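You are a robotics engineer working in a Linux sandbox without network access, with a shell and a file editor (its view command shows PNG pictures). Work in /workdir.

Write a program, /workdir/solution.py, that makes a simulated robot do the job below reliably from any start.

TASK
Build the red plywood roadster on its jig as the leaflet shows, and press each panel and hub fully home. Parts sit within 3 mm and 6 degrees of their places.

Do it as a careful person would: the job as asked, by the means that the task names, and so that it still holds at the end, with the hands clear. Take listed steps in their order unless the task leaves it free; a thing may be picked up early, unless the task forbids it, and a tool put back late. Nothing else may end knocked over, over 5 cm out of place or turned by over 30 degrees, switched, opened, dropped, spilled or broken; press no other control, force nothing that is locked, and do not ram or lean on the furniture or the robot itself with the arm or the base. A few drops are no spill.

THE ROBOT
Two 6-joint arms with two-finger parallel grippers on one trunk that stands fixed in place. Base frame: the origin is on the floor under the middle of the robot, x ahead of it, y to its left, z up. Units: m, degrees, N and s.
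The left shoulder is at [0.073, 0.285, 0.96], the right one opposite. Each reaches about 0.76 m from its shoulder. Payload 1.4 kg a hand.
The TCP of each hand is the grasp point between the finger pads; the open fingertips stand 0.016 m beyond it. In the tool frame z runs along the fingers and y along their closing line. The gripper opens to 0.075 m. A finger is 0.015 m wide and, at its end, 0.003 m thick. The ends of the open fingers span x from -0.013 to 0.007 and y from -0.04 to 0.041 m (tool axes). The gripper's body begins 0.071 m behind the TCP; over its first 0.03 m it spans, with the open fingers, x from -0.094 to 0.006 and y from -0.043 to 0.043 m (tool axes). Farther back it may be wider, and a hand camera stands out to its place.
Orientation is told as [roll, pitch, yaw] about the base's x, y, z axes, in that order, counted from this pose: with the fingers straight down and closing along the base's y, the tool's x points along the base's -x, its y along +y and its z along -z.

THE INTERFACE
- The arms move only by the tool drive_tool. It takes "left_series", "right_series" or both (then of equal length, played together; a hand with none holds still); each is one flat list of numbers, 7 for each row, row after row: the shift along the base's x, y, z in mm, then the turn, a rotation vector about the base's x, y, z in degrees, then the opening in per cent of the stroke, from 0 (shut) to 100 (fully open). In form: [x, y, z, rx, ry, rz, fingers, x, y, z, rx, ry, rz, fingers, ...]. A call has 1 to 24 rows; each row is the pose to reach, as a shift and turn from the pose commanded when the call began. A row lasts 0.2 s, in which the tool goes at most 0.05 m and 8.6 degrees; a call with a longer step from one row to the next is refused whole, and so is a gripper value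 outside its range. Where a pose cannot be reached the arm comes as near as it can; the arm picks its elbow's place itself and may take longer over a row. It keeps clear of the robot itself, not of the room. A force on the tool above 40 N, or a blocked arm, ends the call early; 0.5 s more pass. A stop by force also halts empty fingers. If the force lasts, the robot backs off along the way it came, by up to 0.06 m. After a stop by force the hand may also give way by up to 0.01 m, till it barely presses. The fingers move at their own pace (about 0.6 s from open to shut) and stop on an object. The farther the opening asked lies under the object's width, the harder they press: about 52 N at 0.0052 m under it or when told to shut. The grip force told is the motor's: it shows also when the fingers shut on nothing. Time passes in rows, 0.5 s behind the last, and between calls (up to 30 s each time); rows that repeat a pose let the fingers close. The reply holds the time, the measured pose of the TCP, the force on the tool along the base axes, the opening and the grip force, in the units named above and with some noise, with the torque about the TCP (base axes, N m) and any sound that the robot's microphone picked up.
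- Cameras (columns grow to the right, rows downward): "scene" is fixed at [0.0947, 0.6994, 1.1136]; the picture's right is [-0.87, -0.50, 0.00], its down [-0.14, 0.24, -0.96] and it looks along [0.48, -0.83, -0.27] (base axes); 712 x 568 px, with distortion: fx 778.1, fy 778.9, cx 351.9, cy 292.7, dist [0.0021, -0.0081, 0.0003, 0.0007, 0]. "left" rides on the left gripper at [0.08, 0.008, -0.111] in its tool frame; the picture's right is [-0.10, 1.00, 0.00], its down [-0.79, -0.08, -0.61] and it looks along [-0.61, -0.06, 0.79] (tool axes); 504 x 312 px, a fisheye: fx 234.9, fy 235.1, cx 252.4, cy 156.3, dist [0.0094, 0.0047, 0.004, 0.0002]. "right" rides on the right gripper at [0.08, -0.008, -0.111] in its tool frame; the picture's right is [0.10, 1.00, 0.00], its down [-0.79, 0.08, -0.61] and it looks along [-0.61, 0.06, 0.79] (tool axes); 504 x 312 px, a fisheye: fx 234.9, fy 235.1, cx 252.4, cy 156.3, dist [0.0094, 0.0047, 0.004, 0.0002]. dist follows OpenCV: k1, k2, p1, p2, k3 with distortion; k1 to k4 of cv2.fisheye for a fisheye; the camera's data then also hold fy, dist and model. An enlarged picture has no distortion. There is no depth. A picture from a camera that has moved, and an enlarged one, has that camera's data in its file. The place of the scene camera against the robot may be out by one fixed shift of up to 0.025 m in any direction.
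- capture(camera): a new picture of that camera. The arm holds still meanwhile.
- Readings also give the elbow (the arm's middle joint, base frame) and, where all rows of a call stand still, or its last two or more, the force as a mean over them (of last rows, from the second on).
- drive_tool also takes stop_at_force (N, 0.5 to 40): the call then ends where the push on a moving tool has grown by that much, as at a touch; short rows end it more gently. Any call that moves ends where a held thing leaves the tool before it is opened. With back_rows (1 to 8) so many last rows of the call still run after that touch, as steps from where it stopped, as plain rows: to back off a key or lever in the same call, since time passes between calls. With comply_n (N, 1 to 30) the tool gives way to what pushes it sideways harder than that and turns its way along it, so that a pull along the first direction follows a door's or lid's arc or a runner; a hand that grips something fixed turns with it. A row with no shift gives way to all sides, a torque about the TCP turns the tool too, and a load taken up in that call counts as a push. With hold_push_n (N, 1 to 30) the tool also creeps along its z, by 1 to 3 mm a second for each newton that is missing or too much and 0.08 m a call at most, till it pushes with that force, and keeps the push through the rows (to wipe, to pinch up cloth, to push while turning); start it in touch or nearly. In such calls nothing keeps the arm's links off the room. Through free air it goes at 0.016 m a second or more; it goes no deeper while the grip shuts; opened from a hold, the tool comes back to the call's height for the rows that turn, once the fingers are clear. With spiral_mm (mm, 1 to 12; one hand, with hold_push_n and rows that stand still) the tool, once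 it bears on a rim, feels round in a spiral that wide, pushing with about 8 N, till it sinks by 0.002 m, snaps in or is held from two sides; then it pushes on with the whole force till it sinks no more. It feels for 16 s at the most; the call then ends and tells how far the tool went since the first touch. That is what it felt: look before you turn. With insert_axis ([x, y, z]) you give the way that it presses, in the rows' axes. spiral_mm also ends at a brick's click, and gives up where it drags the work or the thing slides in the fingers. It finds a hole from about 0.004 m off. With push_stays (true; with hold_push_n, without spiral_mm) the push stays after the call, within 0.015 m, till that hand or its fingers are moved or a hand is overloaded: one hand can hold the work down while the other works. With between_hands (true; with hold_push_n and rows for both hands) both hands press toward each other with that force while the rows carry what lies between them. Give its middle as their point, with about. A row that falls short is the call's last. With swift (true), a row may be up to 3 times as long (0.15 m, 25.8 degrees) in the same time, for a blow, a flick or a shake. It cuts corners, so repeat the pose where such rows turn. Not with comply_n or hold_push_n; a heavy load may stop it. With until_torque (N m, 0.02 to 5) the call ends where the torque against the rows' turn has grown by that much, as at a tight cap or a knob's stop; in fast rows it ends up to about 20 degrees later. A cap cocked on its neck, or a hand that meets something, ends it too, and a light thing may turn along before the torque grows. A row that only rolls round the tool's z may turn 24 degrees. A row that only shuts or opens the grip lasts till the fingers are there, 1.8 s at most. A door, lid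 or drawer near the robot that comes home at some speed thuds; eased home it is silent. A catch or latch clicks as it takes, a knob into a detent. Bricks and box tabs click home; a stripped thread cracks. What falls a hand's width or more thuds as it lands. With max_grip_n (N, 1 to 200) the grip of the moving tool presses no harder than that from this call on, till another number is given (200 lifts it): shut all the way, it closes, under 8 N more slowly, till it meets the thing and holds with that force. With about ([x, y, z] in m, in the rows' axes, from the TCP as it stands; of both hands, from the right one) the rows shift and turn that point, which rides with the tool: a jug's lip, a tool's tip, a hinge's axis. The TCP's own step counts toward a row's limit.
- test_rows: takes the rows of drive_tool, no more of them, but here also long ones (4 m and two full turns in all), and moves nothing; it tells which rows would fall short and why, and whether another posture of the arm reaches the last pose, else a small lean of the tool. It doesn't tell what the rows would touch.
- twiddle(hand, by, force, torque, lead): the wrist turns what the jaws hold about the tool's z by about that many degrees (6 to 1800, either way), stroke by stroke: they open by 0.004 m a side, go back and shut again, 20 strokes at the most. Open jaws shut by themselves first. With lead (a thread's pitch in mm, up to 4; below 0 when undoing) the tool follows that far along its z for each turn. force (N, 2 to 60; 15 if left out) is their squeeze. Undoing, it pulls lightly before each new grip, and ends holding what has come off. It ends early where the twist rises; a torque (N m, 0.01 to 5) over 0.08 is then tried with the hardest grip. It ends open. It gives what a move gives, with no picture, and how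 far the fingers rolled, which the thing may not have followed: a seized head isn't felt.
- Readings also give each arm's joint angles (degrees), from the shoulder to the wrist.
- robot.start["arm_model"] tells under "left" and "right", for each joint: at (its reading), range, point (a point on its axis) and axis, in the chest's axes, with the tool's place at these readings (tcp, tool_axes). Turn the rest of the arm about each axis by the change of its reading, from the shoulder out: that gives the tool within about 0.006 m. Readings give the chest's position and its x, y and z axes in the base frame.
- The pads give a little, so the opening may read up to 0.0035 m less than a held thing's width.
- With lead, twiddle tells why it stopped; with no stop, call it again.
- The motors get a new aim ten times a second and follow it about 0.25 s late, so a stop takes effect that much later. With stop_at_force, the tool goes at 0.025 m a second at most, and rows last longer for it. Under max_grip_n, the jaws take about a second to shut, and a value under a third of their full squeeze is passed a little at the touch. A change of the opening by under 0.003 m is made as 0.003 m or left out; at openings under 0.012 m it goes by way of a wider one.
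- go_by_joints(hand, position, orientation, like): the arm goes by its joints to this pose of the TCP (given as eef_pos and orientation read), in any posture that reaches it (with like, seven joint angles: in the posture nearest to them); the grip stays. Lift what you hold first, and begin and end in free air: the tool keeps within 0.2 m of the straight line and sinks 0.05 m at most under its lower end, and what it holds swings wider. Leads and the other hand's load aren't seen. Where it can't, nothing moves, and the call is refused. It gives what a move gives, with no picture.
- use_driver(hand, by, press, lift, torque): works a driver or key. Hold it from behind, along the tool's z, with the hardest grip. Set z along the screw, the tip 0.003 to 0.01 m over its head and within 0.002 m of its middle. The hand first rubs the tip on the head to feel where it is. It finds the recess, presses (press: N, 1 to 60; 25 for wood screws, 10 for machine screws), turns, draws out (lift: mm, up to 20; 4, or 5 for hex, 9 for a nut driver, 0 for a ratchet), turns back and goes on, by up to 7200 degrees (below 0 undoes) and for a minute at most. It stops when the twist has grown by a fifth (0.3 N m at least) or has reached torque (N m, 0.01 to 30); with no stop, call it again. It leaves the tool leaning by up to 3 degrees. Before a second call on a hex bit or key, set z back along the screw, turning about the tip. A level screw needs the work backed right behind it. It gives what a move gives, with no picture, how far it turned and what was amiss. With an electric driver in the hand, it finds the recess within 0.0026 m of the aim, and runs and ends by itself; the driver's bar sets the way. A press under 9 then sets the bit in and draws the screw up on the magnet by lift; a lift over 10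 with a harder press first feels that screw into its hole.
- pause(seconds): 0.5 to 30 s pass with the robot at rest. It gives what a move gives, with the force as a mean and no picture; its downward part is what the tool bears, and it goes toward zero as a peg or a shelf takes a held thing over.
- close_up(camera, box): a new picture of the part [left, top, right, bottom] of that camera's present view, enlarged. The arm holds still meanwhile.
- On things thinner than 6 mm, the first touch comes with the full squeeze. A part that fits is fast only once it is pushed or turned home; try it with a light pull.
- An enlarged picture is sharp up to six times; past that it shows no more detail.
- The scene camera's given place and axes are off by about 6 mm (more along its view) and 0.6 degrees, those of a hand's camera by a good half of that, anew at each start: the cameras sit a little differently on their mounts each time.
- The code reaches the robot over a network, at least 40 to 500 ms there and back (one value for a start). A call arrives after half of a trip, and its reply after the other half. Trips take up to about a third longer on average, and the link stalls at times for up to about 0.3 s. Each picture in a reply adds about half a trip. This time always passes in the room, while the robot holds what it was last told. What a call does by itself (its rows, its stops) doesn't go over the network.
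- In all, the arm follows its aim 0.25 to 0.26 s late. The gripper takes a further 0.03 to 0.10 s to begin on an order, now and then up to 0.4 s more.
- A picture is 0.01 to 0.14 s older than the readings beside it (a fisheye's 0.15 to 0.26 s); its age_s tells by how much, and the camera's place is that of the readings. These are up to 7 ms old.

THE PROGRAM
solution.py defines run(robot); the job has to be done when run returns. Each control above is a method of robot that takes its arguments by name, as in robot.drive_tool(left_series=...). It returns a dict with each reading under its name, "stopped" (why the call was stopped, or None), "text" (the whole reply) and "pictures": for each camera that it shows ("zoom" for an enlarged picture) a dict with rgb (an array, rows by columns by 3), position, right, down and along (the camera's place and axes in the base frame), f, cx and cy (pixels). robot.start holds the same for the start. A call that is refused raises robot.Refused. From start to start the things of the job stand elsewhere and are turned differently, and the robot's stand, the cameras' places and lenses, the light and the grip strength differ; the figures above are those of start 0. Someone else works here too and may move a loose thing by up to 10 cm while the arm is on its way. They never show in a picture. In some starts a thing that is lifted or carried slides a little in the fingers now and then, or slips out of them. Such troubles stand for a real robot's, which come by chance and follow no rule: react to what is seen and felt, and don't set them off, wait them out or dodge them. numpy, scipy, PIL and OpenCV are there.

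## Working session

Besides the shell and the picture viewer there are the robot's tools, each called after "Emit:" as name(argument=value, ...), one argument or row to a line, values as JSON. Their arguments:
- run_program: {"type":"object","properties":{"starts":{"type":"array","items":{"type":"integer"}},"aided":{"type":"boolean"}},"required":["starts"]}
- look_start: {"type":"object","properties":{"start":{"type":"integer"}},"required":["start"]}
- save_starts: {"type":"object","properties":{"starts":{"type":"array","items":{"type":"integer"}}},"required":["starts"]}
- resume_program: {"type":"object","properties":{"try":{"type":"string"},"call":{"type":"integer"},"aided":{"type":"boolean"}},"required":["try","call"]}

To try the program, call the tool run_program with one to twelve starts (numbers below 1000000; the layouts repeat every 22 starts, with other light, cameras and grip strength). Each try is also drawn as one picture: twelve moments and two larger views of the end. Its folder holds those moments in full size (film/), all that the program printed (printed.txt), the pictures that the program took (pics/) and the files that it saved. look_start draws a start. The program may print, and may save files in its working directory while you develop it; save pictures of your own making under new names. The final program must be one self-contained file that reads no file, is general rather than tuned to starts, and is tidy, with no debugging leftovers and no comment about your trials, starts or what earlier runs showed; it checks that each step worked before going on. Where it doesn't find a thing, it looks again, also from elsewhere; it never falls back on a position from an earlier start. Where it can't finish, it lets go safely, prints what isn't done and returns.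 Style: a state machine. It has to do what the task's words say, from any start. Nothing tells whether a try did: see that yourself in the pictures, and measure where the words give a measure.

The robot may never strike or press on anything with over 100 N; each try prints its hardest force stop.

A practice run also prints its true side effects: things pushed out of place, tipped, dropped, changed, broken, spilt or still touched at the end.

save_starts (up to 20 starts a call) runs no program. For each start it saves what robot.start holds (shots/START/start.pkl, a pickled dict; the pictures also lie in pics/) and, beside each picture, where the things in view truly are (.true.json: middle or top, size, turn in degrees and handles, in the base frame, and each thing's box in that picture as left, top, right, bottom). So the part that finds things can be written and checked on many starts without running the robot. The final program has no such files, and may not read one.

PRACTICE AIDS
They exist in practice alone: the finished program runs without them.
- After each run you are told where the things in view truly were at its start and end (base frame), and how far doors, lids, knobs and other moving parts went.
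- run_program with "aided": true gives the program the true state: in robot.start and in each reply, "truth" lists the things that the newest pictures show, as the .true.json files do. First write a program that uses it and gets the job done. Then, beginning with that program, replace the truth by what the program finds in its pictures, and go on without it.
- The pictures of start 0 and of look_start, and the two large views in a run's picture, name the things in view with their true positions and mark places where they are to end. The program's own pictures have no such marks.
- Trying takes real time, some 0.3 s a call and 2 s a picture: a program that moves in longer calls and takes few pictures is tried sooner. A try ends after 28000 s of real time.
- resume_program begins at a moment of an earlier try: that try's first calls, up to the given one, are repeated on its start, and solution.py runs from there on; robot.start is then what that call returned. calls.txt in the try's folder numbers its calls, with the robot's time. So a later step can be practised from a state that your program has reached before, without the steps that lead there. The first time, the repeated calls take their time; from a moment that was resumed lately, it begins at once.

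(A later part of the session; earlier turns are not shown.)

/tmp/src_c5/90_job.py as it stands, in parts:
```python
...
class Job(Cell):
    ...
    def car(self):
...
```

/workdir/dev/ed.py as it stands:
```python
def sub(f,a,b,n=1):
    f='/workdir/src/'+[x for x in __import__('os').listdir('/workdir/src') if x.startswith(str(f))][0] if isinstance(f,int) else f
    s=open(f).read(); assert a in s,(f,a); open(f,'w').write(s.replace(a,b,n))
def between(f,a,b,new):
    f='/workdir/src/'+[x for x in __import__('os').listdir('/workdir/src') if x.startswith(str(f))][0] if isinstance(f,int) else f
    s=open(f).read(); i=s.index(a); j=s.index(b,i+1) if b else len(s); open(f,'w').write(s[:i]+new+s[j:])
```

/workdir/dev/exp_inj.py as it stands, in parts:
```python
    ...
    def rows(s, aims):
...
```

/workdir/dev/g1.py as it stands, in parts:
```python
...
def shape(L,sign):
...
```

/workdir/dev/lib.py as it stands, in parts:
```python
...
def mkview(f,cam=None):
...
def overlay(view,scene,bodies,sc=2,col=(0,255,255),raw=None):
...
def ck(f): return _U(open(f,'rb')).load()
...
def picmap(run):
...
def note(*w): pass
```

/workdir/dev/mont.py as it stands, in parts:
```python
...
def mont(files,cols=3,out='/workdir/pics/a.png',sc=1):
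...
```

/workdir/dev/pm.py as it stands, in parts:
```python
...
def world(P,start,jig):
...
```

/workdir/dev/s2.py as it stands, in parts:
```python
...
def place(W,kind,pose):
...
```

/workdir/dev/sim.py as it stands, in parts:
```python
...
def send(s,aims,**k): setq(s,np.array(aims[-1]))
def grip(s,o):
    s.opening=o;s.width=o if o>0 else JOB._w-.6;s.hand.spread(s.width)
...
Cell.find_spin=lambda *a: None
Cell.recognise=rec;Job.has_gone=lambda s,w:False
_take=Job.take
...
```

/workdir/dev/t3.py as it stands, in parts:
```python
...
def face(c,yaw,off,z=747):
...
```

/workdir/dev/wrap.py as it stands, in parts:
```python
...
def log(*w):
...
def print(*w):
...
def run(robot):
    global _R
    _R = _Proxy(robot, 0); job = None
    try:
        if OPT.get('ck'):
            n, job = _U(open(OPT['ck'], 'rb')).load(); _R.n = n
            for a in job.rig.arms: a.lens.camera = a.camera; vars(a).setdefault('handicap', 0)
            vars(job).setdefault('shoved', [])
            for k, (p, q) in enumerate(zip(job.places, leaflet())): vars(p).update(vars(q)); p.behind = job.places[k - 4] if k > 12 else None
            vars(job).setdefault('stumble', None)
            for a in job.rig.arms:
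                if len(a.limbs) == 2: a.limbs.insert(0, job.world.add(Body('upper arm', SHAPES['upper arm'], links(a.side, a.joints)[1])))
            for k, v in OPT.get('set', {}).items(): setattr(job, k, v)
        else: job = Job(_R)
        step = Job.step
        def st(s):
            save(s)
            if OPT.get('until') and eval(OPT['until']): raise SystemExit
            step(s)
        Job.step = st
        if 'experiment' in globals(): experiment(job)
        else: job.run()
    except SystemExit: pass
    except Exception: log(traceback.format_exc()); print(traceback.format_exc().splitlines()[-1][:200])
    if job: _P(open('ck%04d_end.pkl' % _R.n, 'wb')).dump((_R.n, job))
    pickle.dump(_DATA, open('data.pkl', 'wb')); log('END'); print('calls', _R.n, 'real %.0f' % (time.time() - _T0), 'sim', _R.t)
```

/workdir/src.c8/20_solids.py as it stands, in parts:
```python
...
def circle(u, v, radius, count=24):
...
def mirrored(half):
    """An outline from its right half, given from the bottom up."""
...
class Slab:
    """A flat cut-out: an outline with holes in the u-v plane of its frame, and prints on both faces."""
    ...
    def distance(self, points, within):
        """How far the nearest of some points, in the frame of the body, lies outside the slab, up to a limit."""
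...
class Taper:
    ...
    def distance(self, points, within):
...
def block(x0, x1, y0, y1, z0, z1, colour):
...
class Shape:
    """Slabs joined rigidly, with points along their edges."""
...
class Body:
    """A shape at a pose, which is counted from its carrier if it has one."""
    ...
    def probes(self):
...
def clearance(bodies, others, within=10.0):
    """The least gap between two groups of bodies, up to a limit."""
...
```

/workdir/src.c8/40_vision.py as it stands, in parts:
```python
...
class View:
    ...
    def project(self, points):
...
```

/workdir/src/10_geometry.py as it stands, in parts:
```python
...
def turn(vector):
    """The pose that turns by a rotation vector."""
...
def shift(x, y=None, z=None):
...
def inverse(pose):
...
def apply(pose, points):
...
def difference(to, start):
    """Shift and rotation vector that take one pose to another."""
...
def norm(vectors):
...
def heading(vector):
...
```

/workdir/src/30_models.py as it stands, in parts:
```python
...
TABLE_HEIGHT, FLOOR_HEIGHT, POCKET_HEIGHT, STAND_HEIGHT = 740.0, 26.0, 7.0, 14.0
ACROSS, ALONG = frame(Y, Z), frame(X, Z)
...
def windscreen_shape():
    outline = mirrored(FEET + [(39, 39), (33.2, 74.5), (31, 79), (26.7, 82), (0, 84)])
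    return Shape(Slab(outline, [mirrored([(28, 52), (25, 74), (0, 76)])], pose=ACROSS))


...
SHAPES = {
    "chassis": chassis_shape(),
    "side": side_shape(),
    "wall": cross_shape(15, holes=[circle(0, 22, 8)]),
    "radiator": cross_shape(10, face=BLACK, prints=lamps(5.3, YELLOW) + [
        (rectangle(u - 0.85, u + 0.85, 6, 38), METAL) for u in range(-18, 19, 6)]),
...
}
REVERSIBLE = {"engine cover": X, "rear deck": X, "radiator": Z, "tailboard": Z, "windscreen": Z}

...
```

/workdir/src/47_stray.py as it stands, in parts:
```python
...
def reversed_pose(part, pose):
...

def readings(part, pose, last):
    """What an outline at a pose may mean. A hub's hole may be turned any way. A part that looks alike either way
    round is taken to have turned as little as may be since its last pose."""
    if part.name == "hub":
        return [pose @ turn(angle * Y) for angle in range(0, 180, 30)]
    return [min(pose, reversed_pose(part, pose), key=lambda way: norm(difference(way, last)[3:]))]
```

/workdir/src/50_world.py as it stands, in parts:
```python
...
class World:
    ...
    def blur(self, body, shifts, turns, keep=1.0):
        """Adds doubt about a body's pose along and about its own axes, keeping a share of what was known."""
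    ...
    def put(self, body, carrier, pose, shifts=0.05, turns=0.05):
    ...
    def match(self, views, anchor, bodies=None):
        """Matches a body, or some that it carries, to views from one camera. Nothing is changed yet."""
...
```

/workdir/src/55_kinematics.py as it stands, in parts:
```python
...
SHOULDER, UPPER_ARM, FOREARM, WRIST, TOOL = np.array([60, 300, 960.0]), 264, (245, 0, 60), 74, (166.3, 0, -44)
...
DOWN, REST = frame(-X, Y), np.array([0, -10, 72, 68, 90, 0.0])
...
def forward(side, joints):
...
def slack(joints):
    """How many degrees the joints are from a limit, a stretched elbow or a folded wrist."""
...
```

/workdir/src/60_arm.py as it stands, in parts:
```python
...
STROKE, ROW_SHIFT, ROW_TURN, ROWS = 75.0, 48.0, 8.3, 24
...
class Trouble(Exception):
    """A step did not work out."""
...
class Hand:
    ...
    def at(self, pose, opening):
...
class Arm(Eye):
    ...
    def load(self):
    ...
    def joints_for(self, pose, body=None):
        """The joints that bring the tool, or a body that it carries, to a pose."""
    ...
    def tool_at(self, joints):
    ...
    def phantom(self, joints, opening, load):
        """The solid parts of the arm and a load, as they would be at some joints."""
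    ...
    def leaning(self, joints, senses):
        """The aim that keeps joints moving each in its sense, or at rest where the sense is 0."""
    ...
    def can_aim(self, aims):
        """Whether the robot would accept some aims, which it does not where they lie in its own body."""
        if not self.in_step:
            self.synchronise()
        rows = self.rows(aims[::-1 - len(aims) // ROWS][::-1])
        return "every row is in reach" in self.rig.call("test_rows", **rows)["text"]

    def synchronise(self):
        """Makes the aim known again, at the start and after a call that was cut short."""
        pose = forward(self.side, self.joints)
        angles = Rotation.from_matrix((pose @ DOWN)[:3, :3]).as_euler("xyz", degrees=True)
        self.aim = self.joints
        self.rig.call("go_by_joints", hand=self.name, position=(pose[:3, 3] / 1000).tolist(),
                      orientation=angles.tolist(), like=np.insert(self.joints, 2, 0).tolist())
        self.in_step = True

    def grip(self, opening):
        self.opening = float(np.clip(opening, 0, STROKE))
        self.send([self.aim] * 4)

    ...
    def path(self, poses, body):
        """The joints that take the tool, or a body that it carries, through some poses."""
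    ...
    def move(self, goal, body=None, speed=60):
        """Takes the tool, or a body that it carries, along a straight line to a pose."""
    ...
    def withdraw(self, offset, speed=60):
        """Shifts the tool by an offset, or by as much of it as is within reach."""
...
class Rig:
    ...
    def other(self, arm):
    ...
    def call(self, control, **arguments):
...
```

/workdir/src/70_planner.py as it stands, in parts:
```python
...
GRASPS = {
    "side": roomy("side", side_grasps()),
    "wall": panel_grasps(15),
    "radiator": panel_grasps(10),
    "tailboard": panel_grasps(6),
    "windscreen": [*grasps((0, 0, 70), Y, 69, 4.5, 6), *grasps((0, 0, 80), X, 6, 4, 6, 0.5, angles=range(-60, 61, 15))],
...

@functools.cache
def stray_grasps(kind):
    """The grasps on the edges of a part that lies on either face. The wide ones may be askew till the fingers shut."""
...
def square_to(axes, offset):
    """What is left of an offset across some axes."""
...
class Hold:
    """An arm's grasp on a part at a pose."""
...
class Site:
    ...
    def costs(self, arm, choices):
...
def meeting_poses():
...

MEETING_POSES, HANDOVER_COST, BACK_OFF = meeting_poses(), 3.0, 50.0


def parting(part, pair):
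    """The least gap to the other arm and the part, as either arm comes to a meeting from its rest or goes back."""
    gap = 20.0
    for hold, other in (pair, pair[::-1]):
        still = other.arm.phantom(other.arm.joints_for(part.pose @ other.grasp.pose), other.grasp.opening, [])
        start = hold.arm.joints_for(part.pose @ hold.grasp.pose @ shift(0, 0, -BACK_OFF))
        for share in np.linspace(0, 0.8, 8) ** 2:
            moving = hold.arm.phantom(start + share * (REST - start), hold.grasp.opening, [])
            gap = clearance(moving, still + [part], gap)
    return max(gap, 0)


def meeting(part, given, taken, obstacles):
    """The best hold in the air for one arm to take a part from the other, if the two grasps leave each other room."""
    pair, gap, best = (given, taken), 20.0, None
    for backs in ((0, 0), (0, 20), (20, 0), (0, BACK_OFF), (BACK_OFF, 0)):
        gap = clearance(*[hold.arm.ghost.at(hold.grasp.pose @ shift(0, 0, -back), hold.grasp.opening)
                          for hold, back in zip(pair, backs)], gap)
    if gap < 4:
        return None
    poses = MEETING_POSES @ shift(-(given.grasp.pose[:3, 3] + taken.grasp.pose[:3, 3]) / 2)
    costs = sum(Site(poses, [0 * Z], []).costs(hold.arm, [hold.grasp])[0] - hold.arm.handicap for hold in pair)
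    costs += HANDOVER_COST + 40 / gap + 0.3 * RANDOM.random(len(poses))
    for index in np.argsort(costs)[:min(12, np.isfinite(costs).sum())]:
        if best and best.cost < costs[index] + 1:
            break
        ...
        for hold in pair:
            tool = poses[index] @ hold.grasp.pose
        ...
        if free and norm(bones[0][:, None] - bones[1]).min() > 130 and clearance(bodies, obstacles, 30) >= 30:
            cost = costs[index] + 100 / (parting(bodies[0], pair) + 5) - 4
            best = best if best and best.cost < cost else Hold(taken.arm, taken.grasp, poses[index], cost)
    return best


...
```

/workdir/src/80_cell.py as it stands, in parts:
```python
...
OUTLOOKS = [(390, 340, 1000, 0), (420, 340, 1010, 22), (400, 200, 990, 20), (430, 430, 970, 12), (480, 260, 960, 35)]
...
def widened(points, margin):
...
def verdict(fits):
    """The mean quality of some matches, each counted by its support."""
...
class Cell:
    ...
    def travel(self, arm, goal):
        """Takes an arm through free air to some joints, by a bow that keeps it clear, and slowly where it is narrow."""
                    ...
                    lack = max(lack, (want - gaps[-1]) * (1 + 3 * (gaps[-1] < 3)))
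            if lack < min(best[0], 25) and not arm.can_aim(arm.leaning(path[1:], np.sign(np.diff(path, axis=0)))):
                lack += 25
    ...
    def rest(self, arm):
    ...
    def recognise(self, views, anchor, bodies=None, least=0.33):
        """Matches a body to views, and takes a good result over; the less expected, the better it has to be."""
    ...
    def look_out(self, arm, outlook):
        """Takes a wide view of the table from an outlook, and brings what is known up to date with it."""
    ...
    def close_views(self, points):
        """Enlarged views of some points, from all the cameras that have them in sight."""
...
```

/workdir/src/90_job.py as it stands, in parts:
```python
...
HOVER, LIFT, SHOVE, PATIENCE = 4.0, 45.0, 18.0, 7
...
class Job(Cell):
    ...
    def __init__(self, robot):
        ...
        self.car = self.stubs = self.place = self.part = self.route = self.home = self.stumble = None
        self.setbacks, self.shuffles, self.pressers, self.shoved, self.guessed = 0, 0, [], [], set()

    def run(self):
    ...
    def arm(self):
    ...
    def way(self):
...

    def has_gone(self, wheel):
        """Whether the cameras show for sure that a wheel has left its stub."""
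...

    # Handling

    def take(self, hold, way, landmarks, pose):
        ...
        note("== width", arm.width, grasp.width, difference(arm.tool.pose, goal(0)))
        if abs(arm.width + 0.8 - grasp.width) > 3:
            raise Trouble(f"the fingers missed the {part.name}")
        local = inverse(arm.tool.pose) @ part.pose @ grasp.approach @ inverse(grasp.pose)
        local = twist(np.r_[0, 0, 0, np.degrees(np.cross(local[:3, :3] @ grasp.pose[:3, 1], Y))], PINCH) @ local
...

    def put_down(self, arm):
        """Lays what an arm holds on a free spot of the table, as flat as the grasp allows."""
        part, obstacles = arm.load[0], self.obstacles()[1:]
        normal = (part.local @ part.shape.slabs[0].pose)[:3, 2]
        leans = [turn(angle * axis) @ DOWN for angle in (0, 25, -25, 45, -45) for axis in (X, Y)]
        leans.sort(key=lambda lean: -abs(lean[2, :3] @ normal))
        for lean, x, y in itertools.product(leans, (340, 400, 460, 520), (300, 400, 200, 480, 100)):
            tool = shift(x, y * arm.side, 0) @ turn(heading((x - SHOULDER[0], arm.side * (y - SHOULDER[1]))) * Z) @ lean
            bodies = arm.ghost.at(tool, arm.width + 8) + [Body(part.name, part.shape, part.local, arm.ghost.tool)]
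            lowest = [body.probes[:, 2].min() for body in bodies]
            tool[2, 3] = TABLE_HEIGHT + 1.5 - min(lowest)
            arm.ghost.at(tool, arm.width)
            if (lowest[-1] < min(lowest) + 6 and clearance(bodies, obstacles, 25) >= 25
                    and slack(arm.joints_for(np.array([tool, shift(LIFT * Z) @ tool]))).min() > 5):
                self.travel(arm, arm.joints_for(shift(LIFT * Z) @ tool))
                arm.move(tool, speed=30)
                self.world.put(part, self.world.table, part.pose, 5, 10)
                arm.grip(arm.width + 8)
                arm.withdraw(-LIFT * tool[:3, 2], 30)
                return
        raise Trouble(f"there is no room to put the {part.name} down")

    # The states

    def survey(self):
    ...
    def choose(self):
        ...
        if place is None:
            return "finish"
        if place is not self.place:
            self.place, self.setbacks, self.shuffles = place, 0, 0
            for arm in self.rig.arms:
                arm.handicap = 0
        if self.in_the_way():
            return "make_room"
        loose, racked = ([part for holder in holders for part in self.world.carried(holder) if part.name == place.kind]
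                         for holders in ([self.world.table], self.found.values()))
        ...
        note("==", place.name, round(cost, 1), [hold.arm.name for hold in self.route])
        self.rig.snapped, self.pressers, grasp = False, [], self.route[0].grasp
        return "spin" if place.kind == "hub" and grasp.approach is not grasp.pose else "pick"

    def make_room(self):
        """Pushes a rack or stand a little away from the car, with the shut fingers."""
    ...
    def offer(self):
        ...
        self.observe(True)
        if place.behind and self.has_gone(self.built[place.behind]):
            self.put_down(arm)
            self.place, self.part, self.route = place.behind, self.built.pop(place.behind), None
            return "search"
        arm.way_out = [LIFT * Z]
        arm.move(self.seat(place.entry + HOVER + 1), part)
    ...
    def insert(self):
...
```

View /tmp/m.png

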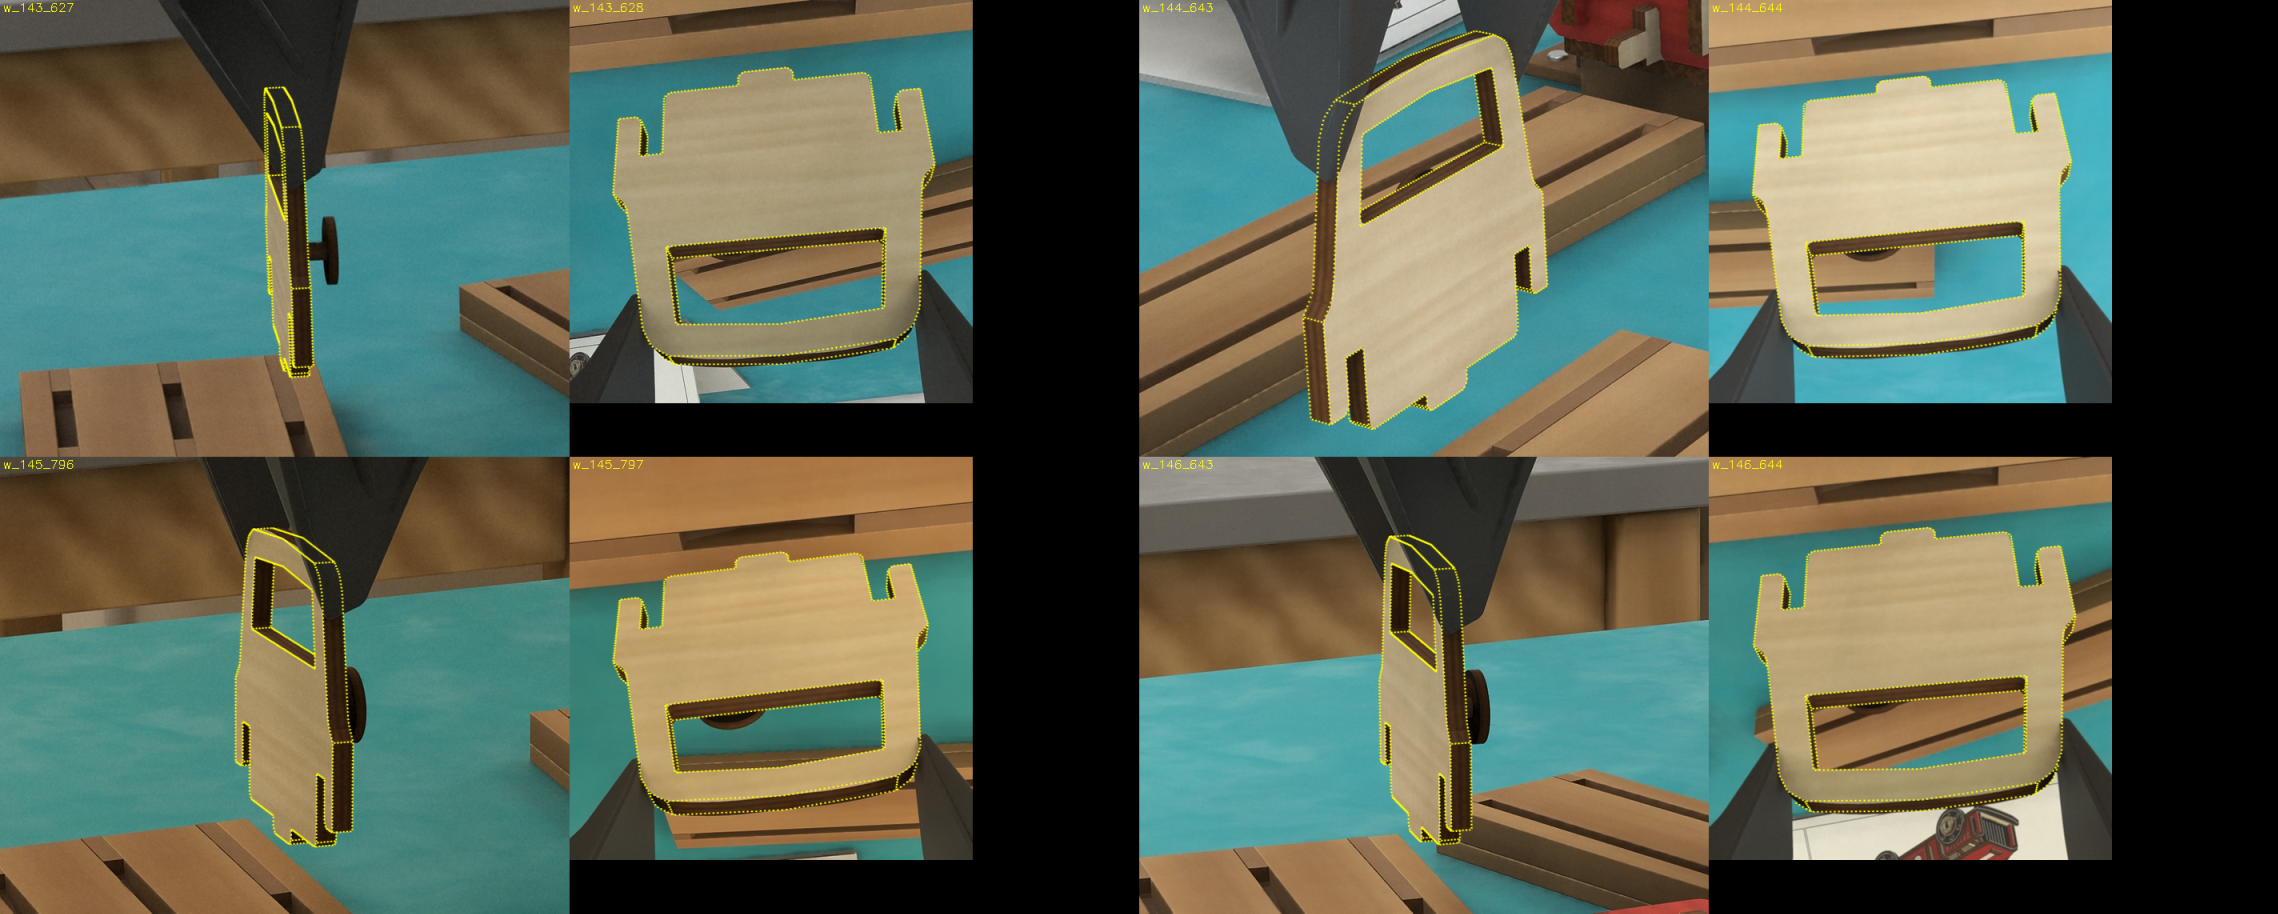

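```bash
cd /workdir/dev; cat > t2.py <<'E'
from lib import *
import re
out=[]
x,y,z,r,t=map(float,sys.argv[1].split(','))
for r_ in sys.argv[2:]:
    run='/workdir/runs/'+r_
    pm=picmap(run)
    st=[(int(m[1]),m[2]) for m in (re.match(r'\[(\d+) \d+s\] STATE (\w+) windscreen',l) for l in open(run+'/log.txt')) if m]
    for n in [n for n,s in st if s in('offer','hand_over')][:2]:
        job=ck('%s/ck%04d.pkl'%(run,n))[1]
        part=job.part
        for k,cam in ((n-1,job.rig.overseer.camera),(n,job.arm.camera)):
            if k not in pm: continue
            v=mkview(pm[k],cam)
            sw=Slab(circle(y,z,r),thickness=t,pose=shift(x,0,0)@ACROSS)
            b=Body('w',Shape(*SHAPES['windscreen'].slabs[:1],sw),part.pose)
            im=overlay(v,[b],[Body('s',Shape(sw),part.pose)],2)
            c=(v.project(apply(part.pose,[(x,y,z)]))[0]*2).astype(int)
            im=cv2.copyMakeBorder(im,200,200,200,200,cv2.BORDER_CONSTANT)[c[1]+50:c[1]+350,c[0]+50:c[0]+350]
            if im.shape[:2]!=(300,300): continue
            f='/tmp/w_%s_%d.png'%(r_[-3:],k);cv2.imwrite(f,im);out.append(f)
mont(out,6,'/tmp/m.png',1)
E
python3 t2.py 12,-12,39,11,3 046_start143 046_start145 046_start146 046_start149 046_start150  046_start151 046_start152 046_start147
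```

```text
(no output)
```

View /tmp/m.png

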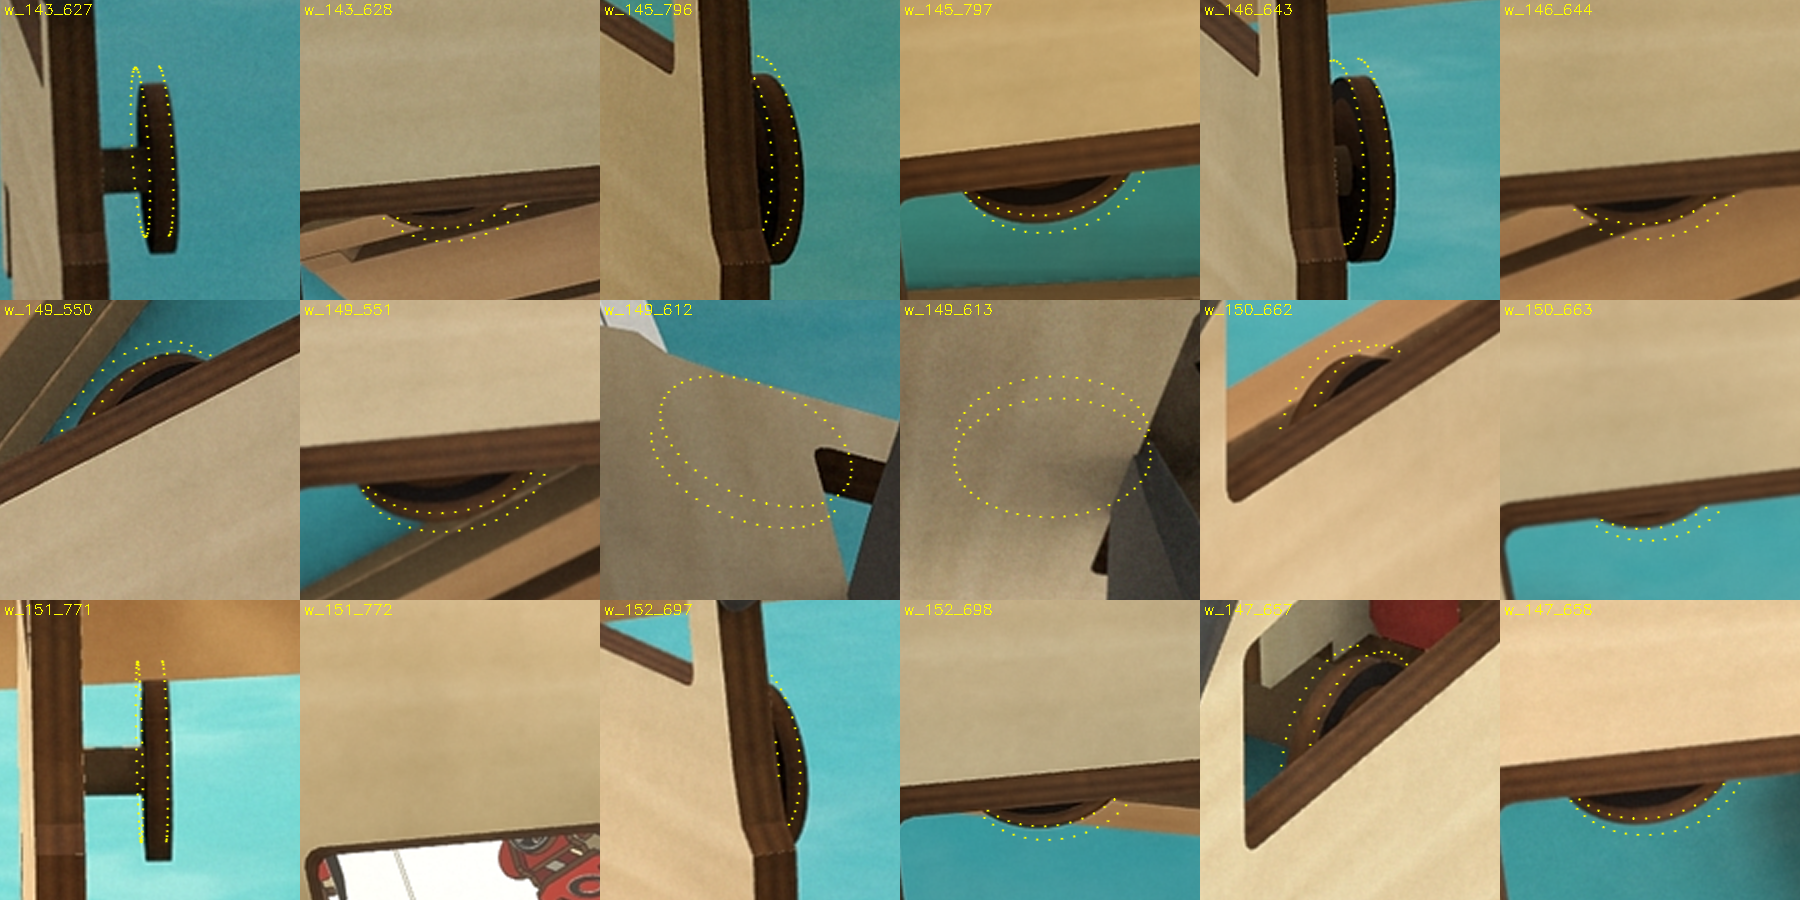

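```bash
cd /workdir; sed -n 1,95p src/47_stray.py; cat src/10_geometry.py | head -30
```

```text
def unlikeness(seen, expected):
    """How far tones lie from expected ones, which shade may have darkened."""
    gap = seen - expected
    gap[..., 0] = 0.5 * (gap[..., 0] - gap[..., 0].clip(-0.15, 0))
    return norm(gap)


class Clues:
    """How much each pixel of a view speaks for each colour, rather than for what is known to lie there.
    Nothing counts beyond some x, where the leaflet stands."""

    def __init__(self, view, scene, far):
        self.view, self.origin, self.stride = view, view.camera.pose[:3, 3], 1 if view.bend is not None else 2
        pixels = np.stack(np.meshgrid(*(np.arange(0.0, length, self.stride) for length in view.size)), -1)
        self.rays = view.rays(pixels.reshape(-1, 2)).reshape(*pixels.shape[:2], 3)
        depth, colour, normal, _ = cast(scene, self.origin, self.rays.reshape(-1, 3))
        self.depth = np.minimum(depth, 2000).reshape(pixels.shape[:2])
        seen, known = tones(view.sample(pixels)), tones(shaded(colour, normal)).reshape(self.rays.shape)
        colour = colour.reshape(self.depth.shape)
        valid = view.shows(pixels) & ~np.isin(colour, (NOTHING, HAND))
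        valid &= self.origin[0] + self.rays[..., 0] * self.depth < far
        table = np.argwhere(valid & ((seen[..., 1] < -0.35) | (colour != TABLE)))[:, ::-1]
        self.worth = np.zeros((*colour.shape, len(COLOURS)))
        if len(table):
            valid &= cv2.fillConvexPoly(np.zeros(valid.shape, np.uint8), cv2.convexHull(table), 1) > 0
            seen -= np.median((seen - known)[valid], 0)
            odd = np.min([unlikeness(seen, np.roll(known, step, (0, 1)))
                          for step in itertools.product((-1, 0, 1), repeat=2)], 0)
            unlike = unlikeness(seen[:, :, None], tones(0.92 * COLOURS))
            self.worth = np.clip((odd[..., None] - unlike) / 0.2, -1, 1) * valid[..., None]

    def spots(self, colours, count):
        """Random points over the surfaces where some colours show that do not belong there."""
        odds = np.maximum(cv2.blur(self.worth[..., colours].max(-1), (5, 5)), 0).ravel() ** 2 + 1e-12
        chosen = RANDOM.choice(odds.size, count, p=odds / odds.sum())
        depths = self.depth.ravel()[chosen] - 3 - RANDOM.exponential(10, count)
        return self.origin + self.rays.reshape(-1, 3)[chosen] * depths[:, None]

    def dismiss(self, spot, radius):
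        self.worth[norm(np.cross(self.rays, spot - self.origin)) < radius] = 0

    def score(self, points, areas, colours):
        """How well coloured patches, each a point and the vector of its area, fit the view."""
        cells = np.clip(np.round(self.view.project(points) / self.stride), 0, np.array(self.depth.shape[::-1]) - 1)
        columns, rows = np.moveaxis(cells.astype(int), -1, 0)
        rays = points - self.origin
        lengths = norm(rays)
        facing = np.maximum(-np.sum(rays * areas, -1), 0) / lengths * (lengths < self.depth[rows, columns] + 3)
        return np.sum(self.worth[rows, columns, colours] * facing, 1) / np.sqrt(facing.sum(1) + 0.1)


class Relief:
    """The height of whatever is known, over each spot of the table."""

    def __init__(self, scene):
        grid = np.stack(np.meshgrid(np.arange(200.0, 800, CELL), np.arange(-700.0, 700, CELL), indexing="ij"), -1)
        self.corner, self.last, high = grid[0, 0], np.array(grid.shape[:2]) - 1, 1e5
        rays = np.c_[grid.reshape(-1, 2), np.full(grid[..., 0].size, TABLE_HEIGHT - high)]
        depth = cast(scene, high * Z, unit(rays))[0]
        self.heights = (high + depth * unit(rays)[:, 2]).reshape(grid.shape[:2])

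    def gaps(self, points):
        cells = np.clip(np.round((points[..., :2] - self.corner) / CELL), 0, self.last).astype(int)
        return points[..., 2] - self.heights[cells[..., 0], cells[..., 1]]

    def laid(self, part):
        """The pose in which a part lies flat on what is under it."""
        normal = (part.pose @ part.shape.slabs[0].pose)[:3, 2]
        pose = twist(np.r_[0, 0, 0, np.degrees(np.cross(normal, Z)) * np.sign(normal[2])], part.middle) @ part.pose
        gaps = self.gaps(apply(pose, part.shape.probes))
        return shift(0, 0, -gaps[gaps > -4].min(initial=100)) @ pose


def patches(slab):
    """Points on the faces and the rim of a slab, counted from its middle, with their shares of area and colours."""
    spots = RANDOM.uniform(slab.low[:2], slab.high[:2], (400, 2))
    colours = slab.colour_at(spots)
    area = np.prod((slab.high - slab.low)[:2]) * np.mean(colours > 0)
    spots, colours, ring = spots[colours > 0][:70], colours[colours > 0][:70], len(slab.rings[0])
    run = np.r_[0, np.cumsum(norm(slab.runs[:ring]))]
    marks = (np.arange(50) + 0.5) / 50 * run[-1]
    edges = np.searchsorted(run, marks) - 1
    rim = slab.starts[edges] + (marks - run[edges])[:, None] * unit(slab.runs[edges])
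    levels = np.r_[np.repeat((1, -1), 70), np.resize((0.4, -0.4), 50)] * slab.half
    points = np.c_[np.vstack([spots, spots, rim]), levels]
    areas = np.vstack([np.repeat((Z, -Z), 70, 0) / 70,
                       np.c_[slab.normals[edges], 0 * marks] * 2 * slab.half * run[-1] / 50 / area])
    return points - (slab.low + slab.high) / 2, areas, np.r_[colours, colours, [slab.rim] * 50]


def stray_poses(clues, relief, shape, near, reach):
    """The likeliest poses of a part that lies anyhow within about some reach of a point, the best first.
    They are found by hill climbing from many guesses."""
    slab = shape.slabs[0]
    points, areas, colours = patches(slab)
"""Builds the red plywood roadster on its jig.

Lengths are in mm, angles in degrees, poses are 4 x 4 matrices in the base frame.

Every part is known as a cut-out of plywood. The hand cameras match these shapes against their pictures, which tells
where a hand truly is, how a part lies in the fingers and whether it has gone home. The arms are steered on that.
"""
import functools
import itertools

import cv2
import numpy as np
from scipy.spatial.transform import Rotation

# ---------------------------------------------------------------------------------------------------------- geometry

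X, Y, Z = np.eye(3)
ROW_TIME = 0.2
RANDOM = np.random.default_rng(0)


def turn(vector):
    """The pose that turns by a rotation vector."""
    pose = np.eye(4)
    pose[:3, :3] = cv2.Rodrigues(np.radians(np.asarray(vector, float)))[0]
    return pose


def shift(x, y=None, z=None):
    pose = np.eye(4)
```

```bash
cd /workdir/dev; cp -r ../src ../src_c14; cat > _e.py <<'E'
from ed import *
# steering wheel
sub(30,'''    return Shape(Slab(outline, [mirrored([(28, 52), (25, 74), (0, 76)])], pose=ACROSS))
''','''    steering_wheel = Slab(circle(-12.8, 36.8, 11), thickness=3.1, face=BLACK, pose=shift(12.7, 0, 0) @ ACROSS)
    return Shape(Slab(outline, [mirrored([(28, 52), (25, 74), (0, 76)])], pose=ACROSS), steering_wheel,
                 block(3, 11.2, -15.7, -9.9, 33.9, 39.7, BLACK))
''')
sub(30,', "tailboard": Z, "windscreen": Z}',', "tailboard": Z}')
between(47,'def readings(',None,'''def readings(part, pose, last):
    """What an outline at a pose may mean. A hub's hole may be turned any way, and the steering wheel be on either face.
    A part that looks alike either way round is taken to have turned as little as may be since its last pose."""
    if part.name == "hub":
        return [pose @ turn(angle * Y) for angle in range(0, 180, 30)]
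    if part.name == "windscreen":
        return [pose, pose @ turn(180 * Z)]
    return [min(pose, reversed_pose(part, pose), key=lambda way: norm(difference(way, last)[3:]))]
''')
# arms meeting
sub(70,'''MEETING_POSES, HANDOVER_COST, BACK_OFF = meeting_poses(), 3.0, 50.0
''','''MEETING_POSES, HANDOVER_COST, BACK_OFF = meeting_poses(), 3.0, 50.0
BACKS = ((0, 0), (0, 20), (20, 0), (0, BACK_OFF), (BACK_OFF, 0))


def elbow_room(part, pair):
    """The least gap between the limbs of either arm and the other arm, at a meeting and a little way back from it."""
    gap = 30.0
    for backs in BACKS:
        tools = [part.pose @ hold.grasp.pose @ shift(0, 0, -back) for hold, back in zip(pair, backs)]
        first, second = (hold.arm.phantom(hold.arm.joints_for(tool), hold.grasp.opening, [])
                         for hold, tool in zip(pair, tools))
        gap = clearance(first[4:], second, clearance(second[4:], first, gap))
    return gap
''')
sub(70,'for backs in ((0, 0), (0, 20), (20, 0), (0, BACK_OFF), (BACK_OFF, 0)):','for backs in BACKS:')
sub(70,'[:min(12, np.isfinite(costs).sum())]','[:min(20, np.isfinite(costs).sum())]')
sub(70,'''            cost = costs[index] + 100 / (parting(bodies[0], pair) + 5) - 4
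            best = best if best and best.cost < cost else Hold(taken.arm, taken.grasp, poses[index], cost)
''','''            room = elbow_room(bodies[0], pair)
            if room > 12:
                cost = costs[index] + 100 / (parting(bodies[0], pair) + 5) + 90 / room - 7
                best = best if best and best.cost < cost else Hold(taken.arm, taken.grasp, poses[index], cost)
''')
sub(60,'''        rows = self.rows(aims[::-1 - len(aims) // ROWS][::-1])
''','''        rows = self.rows([aims[index] for index in np.linspace(0, len(aims) - 1, min(len(aims), ROWS), dtype=int)])
''')
sub(80,'arm.can_aim(arm.leaning(path[1:], np.sign(np.diff(path, axis=0))))','arm.can_aim(arm.leaning(path, np.sign(np.gradient(path, axis=0))))')
between(60,'    def synchronise(','    def grip(','''    def synchronise(self):
        """Makes the aim known again, at the start and after a call that was cut short.
        Where the robot refuses that, the aim stays a guess till the arm has moved on."""
        pose = forward(self.side, self.joints)
        angles = Rotation.from_matrix((pose @ DOWN)[:3, :3]).as_euler("xyz", degrees=True)
        self.aim = self.joints
        with contextlib.suppress(Trouble):
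            self.rig.call("go_by_joints", hand=self.name, position=(pose[:3, 3] / 1000).tolist(),
                          orientation=angles.tolist(), like=np.insert(self.joints, 2, 0).tolist())
            self.in_step = True

''')
sub(10,'import functools\n','import contextlib\nimport functools\n')
# missed grasps
sub(90,'''        if abs(arm.width + 0.8 - grasp.width) > 3:
''','''        if abs(arm.width + 0.8 - grasp.width) > 3:
            discourage(part.name, grasp)
''')
sub(70,'''@functools.cache
def stray_grasps''','''def discourage(kind, missed):
    """Makes the grasps that are like a missed one cost more than the others."""
    alike = [grasp for grasp in GRASPS[kind] if grasp.width == missed.width]
    for grasp in alike if len(alike) < len(GRASPS[kind]) else ():
        grasp.cost += 3


@functools.cache
def stray_grasps''')
# wheel inspection
between(90,'    def has_gone(','    # Handling','')
sub(90,'''        if place.behind and self.has_gone(self.built[place.behind]):
            self.put_down(arm)
            self.place, self.part, self.route = place.behind, self.built.pop(place.behind), None
            return "search"
''','')
sub(90,'''                arm.handicap = 0
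''','''                arm.handicap = 0
            if place.behind and self.inspected.count(place) < 3:
                return "inspect"
''')
sub(90,'''    def make_room(self):''','''    def inspect(self):
        """Sees whether the wheel that a hub is to hold is still home. A jolt may shake it along its stub, or off it."""
        place, self.part, self.route = self.place.behind, None, None
        wheel, arm = self.built[place], self.rig.arms[place.way[1] > 0]
        self.inspected.append(self.place)
        self.rest(self.rig.other(arm))
        self.look_out(arm, OUTLOOKS[0])
        self.world.blur(wheel, (0.5, 3, 0.5), (2, 12, 2))
        fits = [self.recognise([view], wheel) for view in self.close_views(widened(wheel.probes, 12))]
        gone = verdict(fits) < 0.25 and sum(fit.support for fit in fits) > 60 and not any(fit.good for fit in fits)
        astray = (place.poses[0] - inverse(self.car.pose) @ wheel.pose)[:3, 3] @ place.way
        note("  wheel there", verdict(fits), sum(fit.support for fit in fits), astray)
        if not gone and astray < 4:
            return "choose"
        self.place, self.part = place, self.built.pop(place)
        return "search"

    def make_room(self):''')
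sub(90,'''        self.setbacks, self.shuffles, self.pressers, self.shoved, self.guessed = 0, 0, [], [], set()
''','''        self.setbacks, self.shuffles, self.guessed = 0, 0, set()
        self.pressers, self.shoved, self.inspected = [], [], []
''')
between(90,'    def put_down(','    # The states','''    def put_down(self, arm):
        """Lays what an arm holds on a free spot of the table, as flat as the grasp allows."""
        part, obstacles = arm.load[0], self.obstacles()[1:]
        normal = (part.local @ part.shape.slabs[0].pose)[:3, 2]
        leans = [turn(angle * axis) @ DOWN for angle in (0, 25, -25, 45, -45) for axis in (X, Y)]
        leans.sort(key=lambda lean: -abs(lean[2, :3] @ normal))
        spots = [np.array([x, y * arm.side, TABLE_HEIGHT]) for x in range(330, 600, 30) for y in range(0, 540, 30)]
        spots.sort(key=lambda spot: -min(body.distance(spot[None], 60) for body in obstacles))
        for room, lean, spot in itertools.product((20, 3), leans, spots[:80]):
            tool = turn(heading(spot - SHOULDER * (1, arm.side, 1)) * Z) @ lean
            bodies = arm.ghost.at(tool, arm.width + 8) + [Body(part.name, part.shape, part.local, arm.ghost.tool)]
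            lowest = [body.probes[:, 2].min() for body in bodies]
            tool[:3, 3] = spot + (1.5 - min(lowest)) * Z - square_to(Z, bodies[-1].middle)
            if (lowest[-1] < min(lowest) + 6 and slack(arm.joints_for(np.array([tool, shift(LIFT * Z) @ tool]))).min() > 5
                    and clearance(bodies, obstacles, room) >= room):
                self.travel(arm, arm.joints_for(shift(LIFT * Z) @ tool))
                arm.move(tool, speed=30)
                self.world.put(part, self.world.table, part.pose, 5, 10)
                arm.grip(arm.width + 8)
                arm.withdraw(-LIFT * tool[:3, 2], 30)
                return
        raise Trouble(f"there is no room to put the {part.name} down")

''')
E
python3 _e.py; cd ..; awk 'length>120{print FILENAME": "FNR}' src/*; sed -n 30,98p src/10_geometry.py; cat dev/fake.py
```

```text
src/90_job.py: 235
def shift(x, y=None, z=None):
    pose = np.eye(4)
    pose[:3, 3] = x if y is None else (x, y, z)
    return pose


def frame(u, v, origin=(0, 0, 0)):
    """The pose whose first two axes are u and v."""
    pose = shift(origin)
    pose[:3, :3] = np.array([u, v, np.cross(u, v)], float).T
    return pose


def inverse(pose):
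    result = np.eye(4)
    result[:3, :3] = pose[:3, :3].T
    result[:3, 3] = -pose[:3, :3].T @ pose[:3, 3]
    return result


def apply(pose, points):
    return np.asarray(points, float) @ pose[:3, :3].T + pose[:3, 3]


def twist(motion, pivot):
    """The pose that turns by motion[3:] about the pivot and shifts it by motion[:3]."""
    return shift(pivot + motion[:3]) @ turn(motion[3:]) @ shift(-pivot)


def difference(to, start):
    """Shift and rotation vector that take one pose to another."""
    rotation = Rotation.from_matrix(to[:3, :3] @ start[:3, :3].T)
    return np.r_[to[:3, 3] - start[:3, 3], rotation.as_rotvec(degrees=True)]


def moved(pose, motion):
    return twist(np.asarray(motion, float), pose[:3, 3]) @ pose


def line(start, goal, speed):
    """The poses on the straight way to a goal, one for each row of a move at a speed."""
    step = difference(goal, start)
    count = int(max(norm(step[:3]), 3 * norm(step[3:])) / (speed * ROW_TIME)) + 2
    return [moved(start, step * (k + 1) / count) for k in range(count)]


def norm(vectors):
    return np.linalg.norm(vectors, axis=-1)


def unit(vectors):
    return vectors / np.maximum(norm(vectors), 1e-12)[..., None]


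def heading(vector):
    return np.degrees(np.arctan2(vector[1], vector[0]))


def spread(shifts, turns, axes=None):
    """Covariance of a motion, from standard deviations along and about the axes of a pose."""
    deviations = np.r_[np.ones(3) * shifts, np.ones(3) * turns]
    basis = np.kron(np.eye(2), np.eye(3) if axes is None else axes[:3, :3])
    return basis @ np.diag(deviations ** 2) @ basis.T


def whitening(covariance):
    """The matrix that measures a motion in standard deviations."""
    return np.linalg.cholesky(np.linalg.inv(covariance)).T

from lib import *
LAY=pickle.load(open('/workdir/dev/layouts.pkl','rb'))
class FakeRobot:
    def __init__(s,n): s.start=pickle.load(open(f'/workdir/shots/{n}/start.pkl','rb'))
def fakejob(n,upto=0):
    job=Job(FakeRobot(n));W=job.world;R=dict(LAY[n])
    R['jig']=R['chassis']@shift(0,0,-26);R['cover stand']=R['engine cover']@shift(0,0,-17);R['deck stand']=R['rear deck']@shift(0,0,-17)
    for k in POCKETS: job.found[k]=job.suppose(k,R[k])
    job.car,=W.carried(job.found['jig']);job.stubs=W.add(Body('stubs',None,carrier=job.car))
    for a in job.rig.arms: setq(a,REST)
    for pl in job.places[:upto]: build(job,pl)
    return job
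def setq(a,q):
    a.joints=a.aim=q;a.in_step=True;a.linkage.read(q,forward(a.side,q))
    for limb,pose in zip(a.limbs,links(a.side,q)[1:]): limb.local=pose
def build(job,pl,p=None):
    p=p or [p for h in job.found.values() for p in job.world.carried(h) if p.name==pl.kind][0];p.carrier=job.stubs if pl.level else job.car;p.local=pl.poses[0];job.built[pl]=p;return p
def tilt(T): return np.degrees(np.arccos(-T[2,2]))
```

```bash
cd /workdir/dev; cat > _e.py <<'E'
from ed import *
sub(90,'''            tool[:3, 3] = spot + (1.5 - min(lowest)) * Z - square_to(Z, bodies[-1].middle)
            if (lowest[-1] < min(lowest) + 6 and slack(arm.joints_for(np.array([tool, shift(LIFT * Z) @ tool]))).min() > 5
                    and clearance(bodies, obstacles, room) >= room):
''','''            tool = arm.ghost.tool.pose = shift(spot + (1.5 - min(lowest)) * Z - square_to(Z, bodies[-1].middle)) @ tool
            in_reach = slack(arm.joints_for(np.array([tool, shift(LIFT * Z) @ tool]))).min() > 5
            if in_reach and lowest[-1] < min(lowest) + 6 and clearance(bodies, obstacles, room) >= room:
''')
sub(90,'self.rig.arms[place.way[1] > 0]','self.rig.arms[int(place.way @ Y > 0)]')
sub(90,'''        self.rig.snapped, self.pressers, grasp = False, [], self.route[0].grasp
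''','''        grasp = self.route[0].grasp
''')
sub(90,'''            return "finish"
        if place is not self.place:''','''            return "finish"
        self.rig.snapped, self.pressers = False, []
        if place is not self.place:''')
sub('/workdir/dev/sim.py','Job.has_gone=lambda s,w:False','')
sub('/workdir/dev/wrap.py',"vars(job).setdefault('shoved', [])","vars(job).setdefault('shoved', []); vars(job).setdefault('inspected', [])")
E
python3 _e.py; awk 'length>120{print FILENAME": "FNR}' ../src/*
cat > t1.py <<'E'
from lib import *
class Stop(Exception): pass
for f in sys.argv[1:]:
    j=ck('/workdir/runs/'+f)[1]
    def tr(arm,q):
        T=arm.tool_at(q);p=arm.load[0];P=T@p.local@p.shape.slabs[0].pose
        print(f,p.name,T[:3,3],'flat',abs(P[2,2]).round(2),'%.1fs'%(time.time()-t));raise Stop
    j.travel=tr;t=time.time()
    try: j.put_down(j.arm)
    except Stop: pass
    except Trouble as e: print(f,e,time.time()-t)
E
python3 t1.py 046_start148/ck1249.pkl $(cd ../runs; grep -h "STATE offer" 046_start148/log.txt | sed 's/^\[\([0-9]*\).*/\1/' | awk '{printf "046_start148/ck%04d.pkl ",$1}')
```

```text
046_start148/ck1249.pkl hub [324.53  -6.14 810.89] flat 0.82 0.1s
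046_start148/ck0079.pkl side [ 240.14 -205.2   860.8 ] flat 0.71 0.1s
046_start148/ck0217.pkl side [276.2  294.87 902.2 ] flat 0.71 0.1s
046_start148/ck0309.pkl wall [342.13  13.83 842.98] flat 0.64 0.1s
046_start148/ck0377.pkl wall [360.16 366.57 821.13] flat 0.93 0.1s
046_start148/ck0440.pkl tailboard [339.26  10.77 845.43] flat 0.62 0.1s
046_start148/ck0516.pkl radiator [357.82 366.19 830.49] flat 0.82 0.1s
046_start148/ck0596.pkl rear deck [335.13   5.59 803.49] flat 1.0 0.1s
046_start148/ck0657.pkl engine cover [322.62  -8.23 804.17] flat 1.0 0.1s
046_start148/ck0717.pkl windscreen [361.29 367.16 825.24] flat 0.94 0.1s
046_start148/ck0773.pkl wheel [321.83  21.89 829.05] flat 0.71 0.1s
046_start148/ck0829.pkl wheel [313.72  14.87 830.21] flat 0.71 0.1s
046_start148/ck0879.pkl wheel [316.14  19.13 831.  ] flat 0.72 0.1s
046_start148/ck0936.pkl wheel [314.32  16.42 830.64] flat 0.71 0.1s
046_start148/ck1023.pkl hub [325.07  -5.55 810.42] flat 0.86 0.1s
046_start148/ck1116.pkl hub [325.52  -4.95 811.2 ] flat 0.82 0.1s
046_start148/ck1210.pkl hub [325.57  -5.05 809.84] flat 0.82 0.1s
```

```bash
cd /workdir/dev; cat > t3.py <<'E'
from lib import *
out=[]
for r in ('046_start148','046_start143','046_start145'):
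    pm=picmap('/workdir/runs/'+r); calls=[l.split() for l in open('/workdir/runs/'+r+'/calls.txt')]
    k=[int(c[0]) for c in calls if c[-1]=='capture'][0]
    v=mkview(pm[k]); im=cv2.resize(np.ascontiguousarray(v.raw[:,:,::-1]),None,fx=1.3,fy=1.3)
    for x,c in ((200,(0,0,255)),(250,(0,255,255)),(300,(0,255,0))):
        for u,w in v.project(np.array([(x,y,740) for y in range(-800,800,10)],float))*1.3: cv2.circle(im,(int(u),int(w)),1,c,-1)
    f='/tmp/e%s.png'%r[-3:];cv2.imwrite(f,im);out.append(f)
mont(out,3,'/tmp/m.png',1)
E
python3 t3.py
```

```text
(no output)
```

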